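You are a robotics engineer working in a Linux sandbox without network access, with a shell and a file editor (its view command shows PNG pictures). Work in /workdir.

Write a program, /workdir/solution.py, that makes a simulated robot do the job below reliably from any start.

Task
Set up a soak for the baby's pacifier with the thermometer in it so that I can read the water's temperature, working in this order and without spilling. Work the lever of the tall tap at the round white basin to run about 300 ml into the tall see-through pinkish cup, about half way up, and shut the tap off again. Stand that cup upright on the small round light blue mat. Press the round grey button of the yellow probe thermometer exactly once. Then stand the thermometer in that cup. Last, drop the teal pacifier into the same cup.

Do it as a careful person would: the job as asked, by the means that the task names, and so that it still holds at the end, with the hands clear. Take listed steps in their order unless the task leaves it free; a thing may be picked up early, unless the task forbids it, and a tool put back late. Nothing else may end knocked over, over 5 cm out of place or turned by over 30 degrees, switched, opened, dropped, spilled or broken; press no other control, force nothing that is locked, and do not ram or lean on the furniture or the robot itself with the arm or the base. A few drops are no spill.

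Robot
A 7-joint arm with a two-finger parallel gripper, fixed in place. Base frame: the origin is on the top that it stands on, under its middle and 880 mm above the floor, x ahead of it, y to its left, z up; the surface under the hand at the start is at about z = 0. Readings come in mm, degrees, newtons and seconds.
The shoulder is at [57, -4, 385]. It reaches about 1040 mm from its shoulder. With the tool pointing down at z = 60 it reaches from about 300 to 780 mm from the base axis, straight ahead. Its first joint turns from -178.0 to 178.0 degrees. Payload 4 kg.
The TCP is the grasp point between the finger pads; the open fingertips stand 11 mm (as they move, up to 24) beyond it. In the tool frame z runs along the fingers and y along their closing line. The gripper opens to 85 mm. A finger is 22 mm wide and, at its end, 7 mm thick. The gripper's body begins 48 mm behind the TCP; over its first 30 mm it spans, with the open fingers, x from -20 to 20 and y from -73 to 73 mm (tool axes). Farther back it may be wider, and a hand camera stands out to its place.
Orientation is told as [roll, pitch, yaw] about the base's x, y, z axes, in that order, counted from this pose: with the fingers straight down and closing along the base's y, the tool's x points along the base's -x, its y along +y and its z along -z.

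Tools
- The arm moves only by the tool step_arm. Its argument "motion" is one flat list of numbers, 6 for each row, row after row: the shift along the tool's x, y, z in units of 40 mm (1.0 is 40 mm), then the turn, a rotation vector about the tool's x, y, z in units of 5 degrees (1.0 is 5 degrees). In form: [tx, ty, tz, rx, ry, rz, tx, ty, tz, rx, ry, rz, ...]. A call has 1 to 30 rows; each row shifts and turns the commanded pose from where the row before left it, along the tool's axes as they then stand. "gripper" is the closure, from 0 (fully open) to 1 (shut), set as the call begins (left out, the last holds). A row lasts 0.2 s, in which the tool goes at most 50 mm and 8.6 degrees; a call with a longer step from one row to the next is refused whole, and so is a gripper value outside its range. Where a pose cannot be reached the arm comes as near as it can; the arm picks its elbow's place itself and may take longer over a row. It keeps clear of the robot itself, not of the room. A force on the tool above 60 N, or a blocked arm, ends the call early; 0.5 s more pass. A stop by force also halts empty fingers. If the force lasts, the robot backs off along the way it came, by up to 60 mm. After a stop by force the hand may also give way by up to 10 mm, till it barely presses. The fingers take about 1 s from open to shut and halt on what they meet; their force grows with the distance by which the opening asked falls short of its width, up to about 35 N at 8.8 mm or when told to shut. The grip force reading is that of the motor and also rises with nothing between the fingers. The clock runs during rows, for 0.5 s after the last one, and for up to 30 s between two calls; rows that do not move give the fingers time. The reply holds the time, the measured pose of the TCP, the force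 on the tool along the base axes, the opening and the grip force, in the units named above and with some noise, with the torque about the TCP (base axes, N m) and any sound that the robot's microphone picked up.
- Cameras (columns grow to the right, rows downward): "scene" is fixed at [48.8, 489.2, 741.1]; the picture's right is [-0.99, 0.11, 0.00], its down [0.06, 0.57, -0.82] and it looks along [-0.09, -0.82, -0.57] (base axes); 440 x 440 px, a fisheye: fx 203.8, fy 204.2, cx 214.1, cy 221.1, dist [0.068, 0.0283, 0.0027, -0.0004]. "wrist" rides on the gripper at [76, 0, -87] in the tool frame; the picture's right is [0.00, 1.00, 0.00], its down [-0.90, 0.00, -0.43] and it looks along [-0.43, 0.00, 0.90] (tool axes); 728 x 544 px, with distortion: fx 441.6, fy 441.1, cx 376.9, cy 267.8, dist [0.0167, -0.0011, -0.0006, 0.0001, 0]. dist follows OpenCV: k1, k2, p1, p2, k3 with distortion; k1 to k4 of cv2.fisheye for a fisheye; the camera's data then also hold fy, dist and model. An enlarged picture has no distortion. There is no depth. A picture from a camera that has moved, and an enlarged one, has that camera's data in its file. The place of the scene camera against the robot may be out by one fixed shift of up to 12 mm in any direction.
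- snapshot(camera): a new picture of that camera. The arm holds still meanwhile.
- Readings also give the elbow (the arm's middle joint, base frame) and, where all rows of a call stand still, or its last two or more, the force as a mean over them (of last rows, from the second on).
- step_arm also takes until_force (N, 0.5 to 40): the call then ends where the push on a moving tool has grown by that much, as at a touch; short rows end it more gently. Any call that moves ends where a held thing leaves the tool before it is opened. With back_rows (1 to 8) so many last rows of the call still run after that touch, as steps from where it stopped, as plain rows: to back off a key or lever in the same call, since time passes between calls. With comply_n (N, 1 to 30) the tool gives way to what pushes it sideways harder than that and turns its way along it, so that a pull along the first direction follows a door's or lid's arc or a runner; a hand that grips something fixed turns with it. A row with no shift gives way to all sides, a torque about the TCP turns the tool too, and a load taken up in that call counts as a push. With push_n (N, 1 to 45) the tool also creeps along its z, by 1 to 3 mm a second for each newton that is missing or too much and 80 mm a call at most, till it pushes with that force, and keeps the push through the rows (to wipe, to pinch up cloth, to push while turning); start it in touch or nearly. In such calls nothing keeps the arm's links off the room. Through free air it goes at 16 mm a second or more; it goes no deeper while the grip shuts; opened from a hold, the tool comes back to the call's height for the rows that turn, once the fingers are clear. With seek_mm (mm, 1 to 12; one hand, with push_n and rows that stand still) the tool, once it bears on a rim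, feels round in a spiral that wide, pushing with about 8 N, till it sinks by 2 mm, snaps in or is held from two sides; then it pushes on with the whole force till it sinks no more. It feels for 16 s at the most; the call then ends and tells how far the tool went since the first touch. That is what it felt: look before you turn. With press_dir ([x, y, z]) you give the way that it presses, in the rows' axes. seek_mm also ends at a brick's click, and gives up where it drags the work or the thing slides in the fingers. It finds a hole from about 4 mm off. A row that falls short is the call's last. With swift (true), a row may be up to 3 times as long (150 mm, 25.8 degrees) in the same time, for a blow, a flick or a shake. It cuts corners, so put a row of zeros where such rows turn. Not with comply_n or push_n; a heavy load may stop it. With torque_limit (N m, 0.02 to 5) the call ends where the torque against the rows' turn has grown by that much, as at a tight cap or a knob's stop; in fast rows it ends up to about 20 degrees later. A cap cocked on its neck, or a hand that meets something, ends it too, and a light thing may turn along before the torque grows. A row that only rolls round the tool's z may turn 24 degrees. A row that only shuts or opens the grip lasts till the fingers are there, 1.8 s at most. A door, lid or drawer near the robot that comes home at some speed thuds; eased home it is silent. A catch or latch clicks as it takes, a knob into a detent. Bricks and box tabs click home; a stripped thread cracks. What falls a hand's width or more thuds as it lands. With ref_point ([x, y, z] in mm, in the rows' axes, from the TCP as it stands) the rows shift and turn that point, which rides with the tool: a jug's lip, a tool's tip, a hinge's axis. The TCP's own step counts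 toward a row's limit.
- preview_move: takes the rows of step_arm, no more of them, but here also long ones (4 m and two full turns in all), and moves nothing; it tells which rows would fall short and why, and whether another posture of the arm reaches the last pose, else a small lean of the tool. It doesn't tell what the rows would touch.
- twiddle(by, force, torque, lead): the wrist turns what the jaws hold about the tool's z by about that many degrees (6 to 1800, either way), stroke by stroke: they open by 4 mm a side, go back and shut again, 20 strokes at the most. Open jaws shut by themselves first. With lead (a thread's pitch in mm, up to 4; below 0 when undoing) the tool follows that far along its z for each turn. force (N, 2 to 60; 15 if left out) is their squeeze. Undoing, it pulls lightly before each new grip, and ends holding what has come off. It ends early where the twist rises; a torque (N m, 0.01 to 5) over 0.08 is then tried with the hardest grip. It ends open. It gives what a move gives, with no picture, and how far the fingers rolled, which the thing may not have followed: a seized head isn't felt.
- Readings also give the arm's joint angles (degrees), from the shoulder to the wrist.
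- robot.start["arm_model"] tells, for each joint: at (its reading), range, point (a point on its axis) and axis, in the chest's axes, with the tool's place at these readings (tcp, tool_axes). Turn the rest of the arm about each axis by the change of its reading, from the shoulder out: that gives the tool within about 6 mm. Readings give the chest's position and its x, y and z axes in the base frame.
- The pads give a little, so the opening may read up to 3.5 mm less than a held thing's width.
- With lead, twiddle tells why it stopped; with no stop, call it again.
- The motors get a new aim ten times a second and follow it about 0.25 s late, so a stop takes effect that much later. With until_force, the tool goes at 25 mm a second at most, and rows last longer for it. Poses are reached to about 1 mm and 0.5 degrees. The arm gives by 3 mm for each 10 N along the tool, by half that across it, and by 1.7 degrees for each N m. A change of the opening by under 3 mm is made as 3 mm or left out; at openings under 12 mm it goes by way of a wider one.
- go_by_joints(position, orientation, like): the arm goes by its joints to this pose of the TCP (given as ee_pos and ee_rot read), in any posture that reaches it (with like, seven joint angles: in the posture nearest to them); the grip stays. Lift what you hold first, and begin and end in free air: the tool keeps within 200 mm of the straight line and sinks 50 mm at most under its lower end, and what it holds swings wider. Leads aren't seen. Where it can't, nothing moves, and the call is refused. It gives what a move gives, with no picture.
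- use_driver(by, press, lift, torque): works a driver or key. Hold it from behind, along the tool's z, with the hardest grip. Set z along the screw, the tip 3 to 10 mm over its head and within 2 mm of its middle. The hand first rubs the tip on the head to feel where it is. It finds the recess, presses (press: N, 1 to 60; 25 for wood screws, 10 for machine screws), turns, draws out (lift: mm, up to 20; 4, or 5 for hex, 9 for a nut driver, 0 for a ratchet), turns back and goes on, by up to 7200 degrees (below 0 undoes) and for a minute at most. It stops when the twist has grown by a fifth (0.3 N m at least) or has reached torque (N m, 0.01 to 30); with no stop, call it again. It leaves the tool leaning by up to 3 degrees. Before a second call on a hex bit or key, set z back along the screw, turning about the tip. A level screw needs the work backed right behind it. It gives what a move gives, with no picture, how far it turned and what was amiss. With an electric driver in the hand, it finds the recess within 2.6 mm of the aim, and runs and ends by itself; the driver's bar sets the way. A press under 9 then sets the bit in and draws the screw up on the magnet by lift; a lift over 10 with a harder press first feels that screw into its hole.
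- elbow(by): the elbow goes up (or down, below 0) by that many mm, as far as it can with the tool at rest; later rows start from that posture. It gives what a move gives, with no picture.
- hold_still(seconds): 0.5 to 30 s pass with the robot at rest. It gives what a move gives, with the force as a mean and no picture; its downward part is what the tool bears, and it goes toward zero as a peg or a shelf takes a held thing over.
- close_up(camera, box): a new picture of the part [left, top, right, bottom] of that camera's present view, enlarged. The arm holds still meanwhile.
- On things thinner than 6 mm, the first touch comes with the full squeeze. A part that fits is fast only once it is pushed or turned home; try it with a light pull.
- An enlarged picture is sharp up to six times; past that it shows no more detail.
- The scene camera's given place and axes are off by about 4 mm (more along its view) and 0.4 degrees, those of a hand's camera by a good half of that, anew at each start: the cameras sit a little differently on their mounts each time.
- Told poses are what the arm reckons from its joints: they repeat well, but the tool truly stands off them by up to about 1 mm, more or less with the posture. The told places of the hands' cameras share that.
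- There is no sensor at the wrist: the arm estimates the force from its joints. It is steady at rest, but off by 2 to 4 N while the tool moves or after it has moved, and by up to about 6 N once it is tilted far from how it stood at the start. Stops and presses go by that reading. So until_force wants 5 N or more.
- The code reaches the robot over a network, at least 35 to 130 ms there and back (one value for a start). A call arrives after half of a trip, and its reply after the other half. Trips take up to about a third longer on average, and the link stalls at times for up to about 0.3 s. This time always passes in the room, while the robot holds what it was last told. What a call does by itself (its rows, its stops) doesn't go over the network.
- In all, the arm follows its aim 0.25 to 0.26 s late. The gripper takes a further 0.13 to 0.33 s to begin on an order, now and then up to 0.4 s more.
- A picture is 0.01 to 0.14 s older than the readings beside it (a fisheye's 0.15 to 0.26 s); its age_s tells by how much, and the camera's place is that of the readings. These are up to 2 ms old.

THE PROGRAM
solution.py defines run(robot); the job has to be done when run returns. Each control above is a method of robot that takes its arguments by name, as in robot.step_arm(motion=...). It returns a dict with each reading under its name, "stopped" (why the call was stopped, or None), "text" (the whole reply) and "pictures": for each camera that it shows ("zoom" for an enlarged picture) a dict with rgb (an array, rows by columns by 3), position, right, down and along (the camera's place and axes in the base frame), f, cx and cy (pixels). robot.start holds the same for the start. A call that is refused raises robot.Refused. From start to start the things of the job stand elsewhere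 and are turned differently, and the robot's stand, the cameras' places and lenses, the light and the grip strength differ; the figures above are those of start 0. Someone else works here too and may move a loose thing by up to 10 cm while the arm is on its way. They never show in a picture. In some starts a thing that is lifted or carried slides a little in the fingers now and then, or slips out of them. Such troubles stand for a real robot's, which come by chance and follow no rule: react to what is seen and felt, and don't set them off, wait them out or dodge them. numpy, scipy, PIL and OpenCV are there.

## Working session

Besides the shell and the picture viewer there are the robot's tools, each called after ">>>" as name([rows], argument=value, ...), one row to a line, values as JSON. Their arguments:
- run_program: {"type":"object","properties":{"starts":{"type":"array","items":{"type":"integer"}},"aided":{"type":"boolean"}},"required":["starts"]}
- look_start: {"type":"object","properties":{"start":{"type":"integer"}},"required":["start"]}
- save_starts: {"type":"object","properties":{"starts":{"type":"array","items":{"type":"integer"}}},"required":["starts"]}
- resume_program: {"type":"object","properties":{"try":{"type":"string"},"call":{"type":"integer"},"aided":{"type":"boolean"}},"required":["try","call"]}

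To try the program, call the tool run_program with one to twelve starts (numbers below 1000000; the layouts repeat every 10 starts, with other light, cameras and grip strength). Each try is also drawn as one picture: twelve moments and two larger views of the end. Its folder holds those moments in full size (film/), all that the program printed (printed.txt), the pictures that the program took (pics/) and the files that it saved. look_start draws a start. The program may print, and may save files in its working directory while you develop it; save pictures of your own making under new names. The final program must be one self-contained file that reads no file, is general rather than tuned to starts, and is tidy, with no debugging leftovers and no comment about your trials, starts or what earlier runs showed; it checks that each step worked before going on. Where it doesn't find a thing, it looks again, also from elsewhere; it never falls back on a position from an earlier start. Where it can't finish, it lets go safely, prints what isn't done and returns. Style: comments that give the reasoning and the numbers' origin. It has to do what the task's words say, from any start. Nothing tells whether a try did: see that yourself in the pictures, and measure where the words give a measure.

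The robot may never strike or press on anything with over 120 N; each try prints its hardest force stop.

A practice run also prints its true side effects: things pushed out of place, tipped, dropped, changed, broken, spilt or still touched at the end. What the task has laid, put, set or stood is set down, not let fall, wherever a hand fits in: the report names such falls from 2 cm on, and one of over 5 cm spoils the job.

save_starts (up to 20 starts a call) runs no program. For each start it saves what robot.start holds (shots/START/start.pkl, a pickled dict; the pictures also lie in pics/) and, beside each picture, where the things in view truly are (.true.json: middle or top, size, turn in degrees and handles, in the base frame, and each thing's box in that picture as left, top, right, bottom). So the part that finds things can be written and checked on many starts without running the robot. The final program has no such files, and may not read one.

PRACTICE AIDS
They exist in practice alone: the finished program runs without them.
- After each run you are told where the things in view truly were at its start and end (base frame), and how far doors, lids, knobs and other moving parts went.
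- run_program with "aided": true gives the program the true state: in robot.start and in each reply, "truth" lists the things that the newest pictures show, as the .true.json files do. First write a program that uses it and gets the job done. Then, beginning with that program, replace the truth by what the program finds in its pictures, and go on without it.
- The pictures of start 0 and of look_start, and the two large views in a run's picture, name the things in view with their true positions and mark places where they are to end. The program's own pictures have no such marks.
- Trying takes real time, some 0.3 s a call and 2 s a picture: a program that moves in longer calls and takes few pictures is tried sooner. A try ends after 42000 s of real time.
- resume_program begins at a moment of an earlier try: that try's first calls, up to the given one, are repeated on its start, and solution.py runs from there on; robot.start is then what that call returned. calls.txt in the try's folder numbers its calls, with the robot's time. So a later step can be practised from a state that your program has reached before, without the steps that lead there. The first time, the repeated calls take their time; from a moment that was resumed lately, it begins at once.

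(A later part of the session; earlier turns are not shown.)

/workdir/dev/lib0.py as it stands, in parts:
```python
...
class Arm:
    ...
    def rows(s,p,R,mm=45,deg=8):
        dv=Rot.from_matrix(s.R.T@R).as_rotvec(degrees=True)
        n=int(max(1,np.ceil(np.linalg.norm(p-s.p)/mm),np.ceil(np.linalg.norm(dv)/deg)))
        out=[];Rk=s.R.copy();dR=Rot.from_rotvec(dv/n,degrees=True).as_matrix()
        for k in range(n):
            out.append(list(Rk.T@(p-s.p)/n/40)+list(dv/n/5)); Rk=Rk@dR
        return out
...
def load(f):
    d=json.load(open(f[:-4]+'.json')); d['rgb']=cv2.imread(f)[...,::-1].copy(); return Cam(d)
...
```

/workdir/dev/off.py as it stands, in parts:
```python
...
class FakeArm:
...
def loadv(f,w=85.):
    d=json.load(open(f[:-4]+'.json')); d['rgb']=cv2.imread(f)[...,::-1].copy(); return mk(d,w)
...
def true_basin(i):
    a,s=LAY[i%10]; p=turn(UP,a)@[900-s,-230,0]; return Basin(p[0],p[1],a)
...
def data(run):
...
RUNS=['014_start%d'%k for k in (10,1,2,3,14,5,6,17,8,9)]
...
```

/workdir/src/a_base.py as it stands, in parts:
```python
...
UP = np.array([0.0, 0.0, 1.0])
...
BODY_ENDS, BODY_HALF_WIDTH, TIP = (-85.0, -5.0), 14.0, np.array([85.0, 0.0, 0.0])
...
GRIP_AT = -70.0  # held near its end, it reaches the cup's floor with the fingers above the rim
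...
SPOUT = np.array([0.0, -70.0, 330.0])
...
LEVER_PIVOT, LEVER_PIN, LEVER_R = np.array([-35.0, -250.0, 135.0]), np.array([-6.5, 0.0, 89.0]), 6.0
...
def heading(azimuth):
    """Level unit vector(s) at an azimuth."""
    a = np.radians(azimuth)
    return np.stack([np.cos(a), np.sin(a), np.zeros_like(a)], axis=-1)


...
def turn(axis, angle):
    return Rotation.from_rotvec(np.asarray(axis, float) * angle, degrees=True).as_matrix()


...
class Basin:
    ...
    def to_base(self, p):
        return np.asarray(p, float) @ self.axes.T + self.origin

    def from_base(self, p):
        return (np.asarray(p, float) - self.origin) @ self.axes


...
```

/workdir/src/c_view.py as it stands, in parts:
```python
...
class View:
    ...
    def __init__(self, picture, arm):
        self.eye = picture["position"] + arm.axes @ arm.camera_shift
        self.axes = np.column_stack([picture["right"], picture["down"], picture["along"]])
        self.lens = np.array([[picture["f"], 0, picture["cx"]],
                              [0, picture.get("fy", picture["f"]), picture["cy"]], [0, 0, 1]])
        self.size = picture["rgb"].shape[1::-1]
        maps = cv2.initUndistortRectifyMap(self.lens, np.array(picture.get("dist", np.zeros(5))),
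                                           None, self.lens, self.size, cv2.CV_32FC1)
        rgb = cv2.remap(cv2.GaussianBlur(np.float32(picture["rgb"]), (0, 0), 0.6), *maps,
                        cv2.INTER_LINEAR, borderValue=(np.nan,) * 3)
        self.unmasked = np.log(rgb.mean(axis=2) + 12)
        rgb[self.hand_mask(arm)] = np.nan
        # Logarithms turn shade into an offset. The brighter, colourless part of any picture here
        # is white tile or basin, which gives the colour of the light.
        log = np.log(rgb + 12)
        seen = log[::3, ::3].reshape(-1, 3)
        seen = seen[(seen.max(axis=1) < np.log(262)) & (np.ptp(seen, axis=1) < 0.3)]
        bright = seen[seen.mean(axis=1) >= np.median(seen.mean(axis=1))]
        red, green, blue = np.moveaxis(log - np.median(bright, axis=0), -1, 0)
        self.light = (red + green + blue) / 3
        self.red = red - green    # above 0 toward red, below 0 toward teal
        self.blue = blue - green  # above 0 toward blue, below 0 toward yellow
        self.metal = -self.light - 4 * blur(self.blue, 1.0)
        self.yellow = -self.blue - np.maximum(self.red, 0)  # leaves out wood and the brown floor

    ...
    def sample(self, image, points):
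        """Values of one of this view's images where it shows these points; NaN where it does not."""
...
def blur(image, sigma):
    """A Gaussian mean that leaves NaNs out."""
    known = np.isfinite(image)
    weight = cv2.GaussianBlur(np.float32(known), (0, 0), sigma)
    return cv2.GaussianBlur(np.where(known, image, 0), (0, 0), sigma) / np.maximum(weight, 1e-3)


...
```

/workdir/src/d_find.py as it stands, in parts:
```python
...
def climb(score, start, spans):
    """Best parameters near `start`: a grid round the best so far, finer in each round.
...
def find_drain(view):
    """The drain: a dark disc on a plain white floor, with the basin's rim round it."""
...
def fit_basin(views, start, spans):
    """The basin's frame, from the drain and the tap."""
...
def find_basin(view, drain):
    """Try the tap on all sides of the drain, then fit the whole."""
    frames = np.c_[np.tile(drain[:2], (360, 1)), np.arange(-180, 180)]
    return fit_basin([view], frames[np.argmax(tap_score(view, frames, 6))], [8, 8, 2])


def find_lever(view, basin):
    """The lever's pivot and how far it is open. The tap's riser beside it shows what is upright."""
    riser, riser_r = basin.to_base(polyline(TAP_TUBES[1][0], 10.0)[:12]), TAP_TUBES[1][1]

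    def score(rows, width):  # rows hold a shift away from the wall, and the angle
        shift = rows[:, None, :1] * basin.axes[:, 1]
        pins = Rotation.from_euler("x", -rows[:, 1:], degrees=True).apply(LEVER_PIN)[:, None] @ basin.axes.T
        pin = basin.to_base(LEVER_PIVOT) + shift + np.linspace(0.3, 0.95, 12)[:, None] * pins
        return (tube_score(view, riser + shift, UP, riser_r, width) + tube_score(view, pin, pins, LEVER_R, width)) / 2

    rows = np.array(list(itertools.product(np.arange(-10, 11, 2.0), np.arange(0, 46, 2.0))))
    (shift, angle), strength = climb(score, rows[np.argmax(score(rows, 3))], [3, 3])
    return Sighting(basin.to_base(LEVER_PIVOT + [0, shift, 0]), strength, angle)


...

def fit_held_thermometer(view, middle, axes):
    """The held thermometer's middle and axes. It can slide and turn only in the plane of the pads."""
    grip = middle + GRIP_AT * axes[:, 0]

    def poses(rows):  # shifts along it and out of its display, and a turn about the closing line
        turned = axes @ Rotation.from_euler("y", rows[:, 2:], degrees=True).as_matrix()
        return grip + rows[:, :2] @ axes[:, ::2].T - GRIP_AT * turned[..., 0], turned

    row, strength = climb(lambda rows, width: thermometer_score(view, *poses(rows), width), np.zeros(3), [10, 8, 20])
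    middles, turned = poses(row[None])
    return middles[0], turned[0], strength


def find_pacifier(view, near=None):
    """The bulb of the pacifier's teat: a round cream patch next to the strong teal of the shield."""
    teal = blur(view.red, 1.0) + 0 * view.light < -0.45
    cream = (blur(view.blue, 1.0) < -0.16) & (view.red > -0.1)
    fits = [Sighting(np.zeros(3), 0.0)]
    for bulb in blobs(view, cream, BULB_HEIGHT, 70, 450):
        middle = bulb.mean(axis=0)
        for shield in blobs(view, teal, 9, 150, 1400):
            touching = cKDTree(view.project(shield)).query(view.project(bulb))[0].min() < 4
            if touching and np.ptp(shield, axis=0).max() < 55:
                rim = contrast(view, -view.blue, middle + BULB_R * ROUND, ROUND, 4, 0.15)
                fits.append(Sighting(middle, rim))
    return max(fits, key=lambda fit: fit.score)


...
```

View /tmp/m.png

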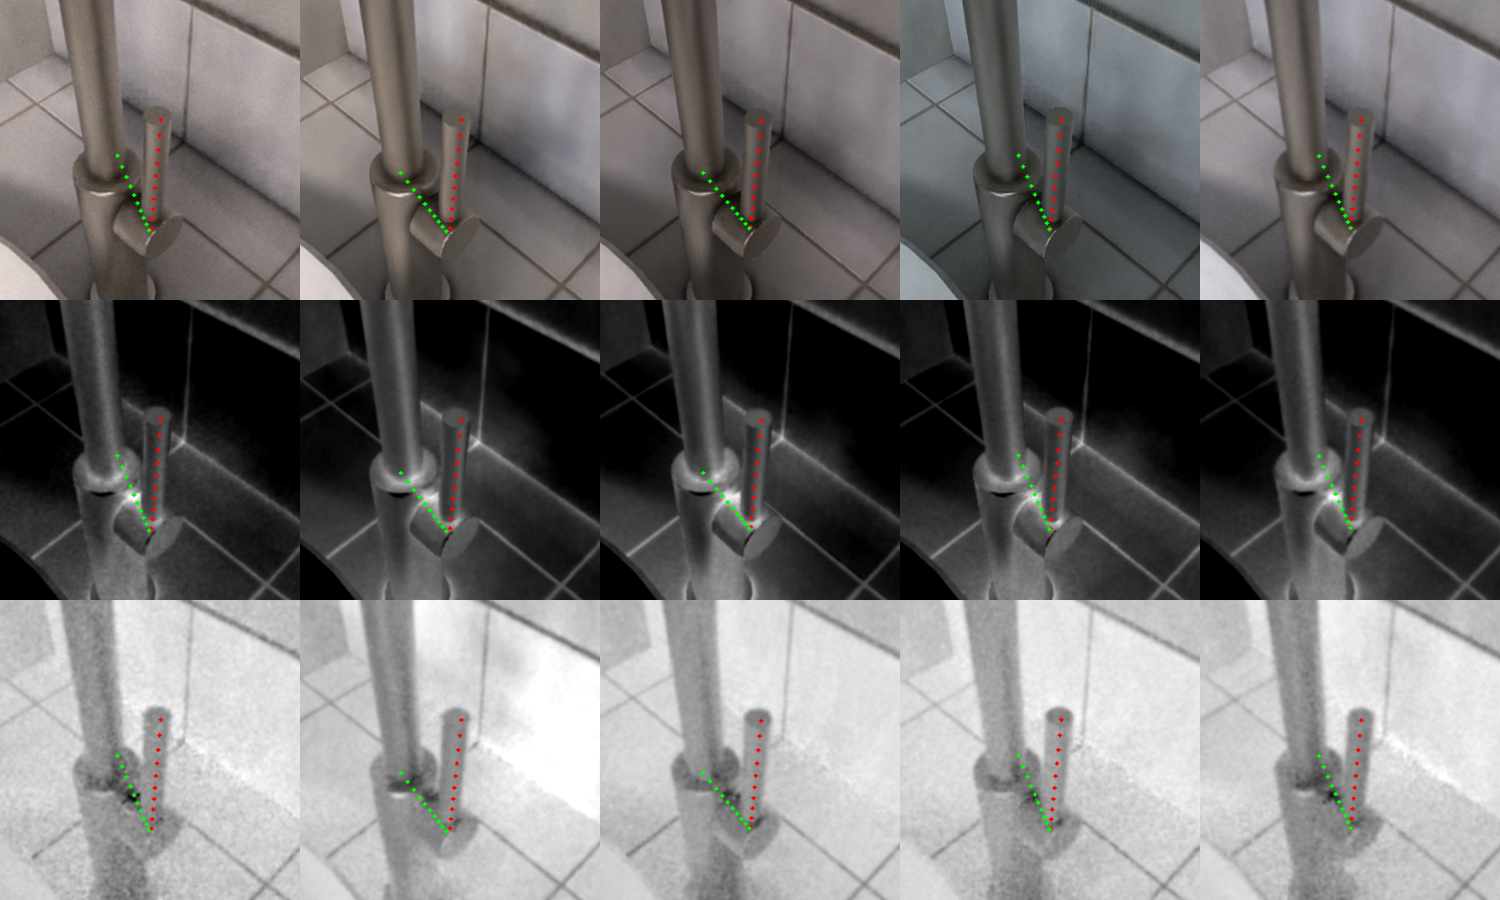

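```bash
cd /workdir; python3 - <<'E'
D='src/d_find.py'; s=open(D).read()
s=s.replace("np.linspace(0.3, 0.95, 12)[:, None] * pins","np.linspace(0.4, 0.95, 12)[:, None] * pins").replace("np.arange(0, 46, 2.0)","np.arange(-2, 7, 2.0)")
s=s.replace('"""The lever\'s pivot and how far it is open. The tap\'s riser beside it shows what is upright."""','"""Pivot and angle of a lever that is about shut. The riser beside it shows what is upright."""')
open(D,'w').write(s)
E
cat > dev/t19.py <<'E'
exec(open('/workdir/dev/off.py').read())
DD=[data(r) for r in RUNS]
for kl,kb in ((1,4),(.5,8),(.25,10),(0,10)):
  print(kl,kb)
  for i,D in DD:
    b=true_basin(i)
    for v in D['lever']+D['basin']+D['tap']: v.metal=-kl*v.light-kb*blur(v.blue,1.)
    v=D['basin'][0]; f,s=find_basin(v,find_drain(v).place); f2,s2=fit_basin([v]+D['tap'],[*f.origin[:2],f.azimuth],[5,5,1.5]); L=find_lever(D['lever'][0],f2)
    pin=L.place+f2.axes@turn([1,0,0],-L.angle)@LEVER_PIN*.77; e=b.from_base(pin)-(LEVER_PIVOT+.77*LEVER_PIN); e0=b.from_base(L.place+f2.axes@LEVER_PIN*.77)-(LEVER_PIVOT+.77*LEVER_PIN)
    print('  %2d basin %.2f %.2f spout'%(i,s,s2),(b.from_base(f2.to_base(SPOUT))-SPOUT)[:2],'az %.1f lever %.1f %.2f lat %.1f %.1f deep %.1f'%(f2.azimuth-b.azimuth,L.angle,L.score,e@heading(65),e0@heading(65),e@heading(-25)))
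E
python3 dev/t19.py
```

```text
1 4
  10 basin 0.85 0.81 spout [ 4.1 -3.7] az 0.0 lever 0.4 0.63 lat 0.6 0.2 deep 4.3
   1 basin 0.65 0.70 spout [0.1 2.4] az 0.5 lever 1.9 0.51 lat 4.0 2.0 deep 0.1
   2 basin 0.84 0.84 spout [-0.9 -1.3] az 0.6 lever 2.1 0.46 lat 2.8 0.5 deep -0.1
   3 basin 0.68 0.76 spout [-1.6  0. ] az 0.6 lever 2.2 0.52 lat 2.8 0.4 deep -1.1
  14 basin 0.85 0.85 spout [-1.  -0.3] az 0.1 lever 1.3 0.54 lat 1.5 0.1 deep -1.4
   5 basin 0.58 0.71 spout [-0.4  2.4] az 0.9 lever 1.9 0.48 lat 3.6 1.6 deep 1.1
   6 basin 0.69 0.71 spout [0.9 1.9] az 0.3 lever 1.2 0.52 lat 1.8 0.5 deep 1.2
  17 basin 0.73 0.76 spout [-2.   0.9] az 1.0 lever 2.4 0.53 lat 3.0 0.5 deep -0.3
   8 basin 0.80 0.82 spout [ 4.2 -3.1] az -0.1 lever 1.1 0.55 lat 1.8 0.5 deep 3.5
   9 basin 0.86 0.85 spout [ 2.7 -1.9] az -0.4 lever 1.2 0.54 lat 0.7 -0.6 deep 1.2
0.5 8
  10 basin 0.84 0.80 spout [ 4.  -3.8] az 0.0 lever -0.3 0.76 lat -0.7 -0.4 deep 4.8
   1 basin 0.69 0.74 spout [-0.1  2.5] az 0.5 lever 0.1 0.72 lat 1.8 1.7 deep 0.9
   2 basin 0.84 0.85 spout [ 2.9 -2.5] az -0.6 lever 0.7 0.61 lat 1.2 0.4 deep 0.6
   3 basin 0.72 0.77 spout [-1.5 -0.2] az 0.5 lever 0.4 0.62 lat 0.7 0.3 deep -0.3
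  14 basin 0.85 0.85 spout [-1.  -0.1] az 0.0 lever 0.4 0.68 lat 0.1 -0.3 deep -1.0
   5 basin 0.63 0.72 spout [-0.4  2.2] az 0.9 lever 1.1 0.62 lat 1.8 0.7 deep 1.8
   6 basin 0.73 0.75 spout [1.  1.8] az 0.3 lever 0.9 0.70 lat 0.1 -0.9 deep 1.9
  17 basin 0.76 0.77 spout [-1.9  0.9] az 0.8 lever 1.3 0.60 lat 1.1 -0.3 deep 0.2
   8 basin 0.80 0.82 spout [ 4.3 -3.1] az -0.2 lever 0.7 0.74 lat 0.1 -0.7 deep 4.2
   9 basin 0.84 0.84 spout [ 2.8 -1.8] az -0.5 lever 0.2 0.70 lat -1.5 -1.7 deep 2.1
0.25 10
  10 basin 0.83 0.80 spout [ 4.1 -3.7] az -0.1 lever -0.4 0.80 lat -0.9 -0.5 deep 4.7
   1 basin 0.71 0.76 spout [-0.1  2.4] az 0.5 lever 1.0 0.84 lat 1.7 0.6 deep 0.9
   2 basin 0.83 0.84 spout [ 3.1 -2.5] az -0.6 lever 0.9 0.71 lat 0.7 -0.2 deep 0.8
   3 basin 0.73 0.76 spout [-1.4 -0.2] az 0.4 lever 1.1 0.68 lat -0.0 -1.3 deep 0.0
  14 basin 0.84 0.84 spout [-1.  -0.2] az -0.0 lever 0.3 0.74 lat -0.4 -0.7 deep -0.9
   5 basin 0.65 0.72 spout [-0.6  2.2] az 0.9 lever 1.2 0.69 lat 1.4 0.1 deep 1.7
   6 basin 0.75 0.77 spout [0.9 1.9] az 0.3 lever 0.2 0.78 lat -0.7 -0.9 deep 2.3
  17 basin 0.77 0.77 spout [-1.9  1.2] az 0.7 lever 1.6 0.65 lat 1.2 -0.5 deep -0.4
   8 basin 0.79 0.81 spout [ 4.1 -3. ] az -0.2 lever 0.5 0.83 lat -0.5 -1.0 deep 4.1
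   9 basin 0.81 0.81 spout [-1.9  0.2] az 0.8 lever 1.1 0.76 lat -1.6 -2.9 deep 1.3
0 10
  10 basin 0.76 0.74 spout [ 3.9 -3.8] az -0.0 lever -0.3 0.81 lat -1.3 -1.0 deep 4.8
   1 basin 0.69 0.73 spout [0.  2.4] az 0.4 lever 0.6 0.88 lat 1.4 0.8 deep 0.9
   2 basin 0.77 0.78 spout [ 3.  -2.5] az -0.7 lever 0.7 0.74 lat 0.3 -0.4 deep 0.8
   3 basin 0.70 0.71 spout [ 1.4 -2.4] az -0.1 lever 0.6 0.75 lat -0.6 -1.3 deep 1.5
  14 basin 0.78 0.79 spout [-1.  -0.2] az -0.0 lever 1.0 0.79 lat -0.4 -1.5 deep -0.9
   5 basin 0.63 0.67 spout [-0.5  2. ] az 0.8 lever 0.5 0.73 lat 0.9 0.3 deep 1.8
   6 basin 0.73 0.74 spout [0.9 1.8] az 0.2 lever 0.2 0.81 lat -0.5 -0.8 deep 2.0
  17 basin 0.73 0.72 spout [-1.9  1.2] az 0.6 lever 1.9 0.67 lat 1.0 -1.1 deep -0.5
   8 basin 0.74 0.76 spout [ 4.3 -3.3] az -0.3 lever -0.1 0.86 lat -1.0 -0.9 deep 4.3
   9 basin 0.73 0.74 spout [ 2.9 -2.2] az -0.7 lever 0.0 0.80 lat -2.1 -2.1 deep 1.8
```

```bash
cd /workdir; python3 - <<'E'
D='src/d_find.py'; s=open(D).read()
i=s.index("def fit_held_thermometer"); j=s.index("def find_pacifier")
s=s[:i]+'''def thermometer_face(view, middles, axes, width=0.0):
    """What a picture shows on and round the thermometer's upper face: 1 for yellow, else 0."""
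    face = np.array(list(itertools.product(np.arange(-95, 5, 1.5), np.arange(-19.5, 20, 1.5), [6.0])))
    yellow = blur(np.clip(view.yellow / 0.6, 0, 1), 1 + 2 * width) + 0 * view.light
    return view.sample(yellow, middles[:, None] + face @ axes.transpose(0, 2, 1))


def fit_held_thermometer(first, first_pose, view, pose):
    """The held thermometer's pose (middle, axes) near `pose`, by its looks in a first picture.

    Between the pads it can only slide in their plane and turn about the closing line.
    """
    middle, axes = pose

    def poses(rows):  # shifts along it and out of its display, and a turn about the grip
        turned = axes @ Rotation.from_euler("y", rows[:, 2:], degrees=True).as_matrix()
        return middle + rows[:, :2] @ axes[:, ::2].T + GRIP_AT * (axes - turned)[..., 0], turned

    def score(rows, width):
        looks = thermometer_face(first, first_pose[0][None], first_pose[1][None], width - 1.5)
        unlike = np.ma.masked_invalid(thermometer_face(view, *poses(rows), width - 1.5) - looks) ** 2
        return 1 - unlike.mean(axis=1).filled(1) / np.nanvar(looks)

    row, strength = max((climb(score, [0, 0, angle], [10, 8, 10]) for angle in (0, -20, 20)),
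                        key=lambda fit: fit[1])
    middles, turned = poses(row[None])
    return (middles[0], turned[0]), strength


'''+s[j:]
open(D,'w').write(s)
s=open('src/c_view.py').read().replace("self.metal = -self.light - 4 * blur(self.blue, 1.0)","self.metal = -self.light / 4 - 10 * blur(self.blue, 1.0)  # nickel is 0.04 yellower than tile"); open('src/c_view.py','w').write(s)
E
cat > dev/t20.py <<'E'
exec(open('/workdir/dev/off.py').read())
def L(f,w):
    return loadv(f'runs/012_start0/pics/{f}_wrist.png',w),FakeArm(json.load(open(f'runs/012_start0/pics/{f}_wrist.json')),w)
v0,a0=L('109',28.1); p0=(np.array([274,-62,7.]),turn(UP,-143)); rel=a0.axes.T@p0[1]; o=a0.axes.T@(p0[0]-a0.position)
print(o+rel@TIP)
for f,w in (('111',28.1),('114',28.1),('116',28.1),('118',28.1),('121',50)):
    v,a=L(f,w)
    for d in ((0,0,0),(6,4,10),(-6,-4,-25)):
        ax=a.axes@rel@turn([0,1,0],d[2]); mid=a.position+a.axes@(o+rel@[GRIP_AT+d[0],0,d[1]])-GRIP_AT*ax[:,0]
        t=time.time(); (m,ax),s=fit_held_thermometer(v0,p0,v,(mid,ax)); print(f,a.axes.T@(m+ax@TIP-a.position),'%.2f'%s,'%.1f'%(time.time()-t))
E
python3 dev/t20.py
```

```text
[-145.4    0.7   60. ]
111 [-145.4    0.7   60.6] 0.99 1.2
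111 [-145.9    0.7   60.5] 0.99 1.3
111 [-145.8    0.7   60.4] 0.99 1.0
114 [-147.5    0.7   60.9] 0.94 0.9
114 [-148.1    0.7   60.9] 0.94 0.8
114 [-147.4    0.7   61. ] 0.94 0.9
116 [-146.7    0.7   61.2] 0.92 0.8
116 [-148.4    0.7   61.3] 0.92 0.8
116 [-147.4    0.7   61. ] 0.92 1.0
118 [-146.7    0.7   60.8] 0.91 1.1
118 [-148.2    0.7   61.2] 0.90 1.2
118 [-146.3    0.7   61. ] 0.90 1.2
121 [-154.5    0.7   64.2] 0.83 1.1
121 [-155.2    0.7   64.5] 0.83 1.1
121 [-154.7    0.7   64.4] 0.83 1.0
```

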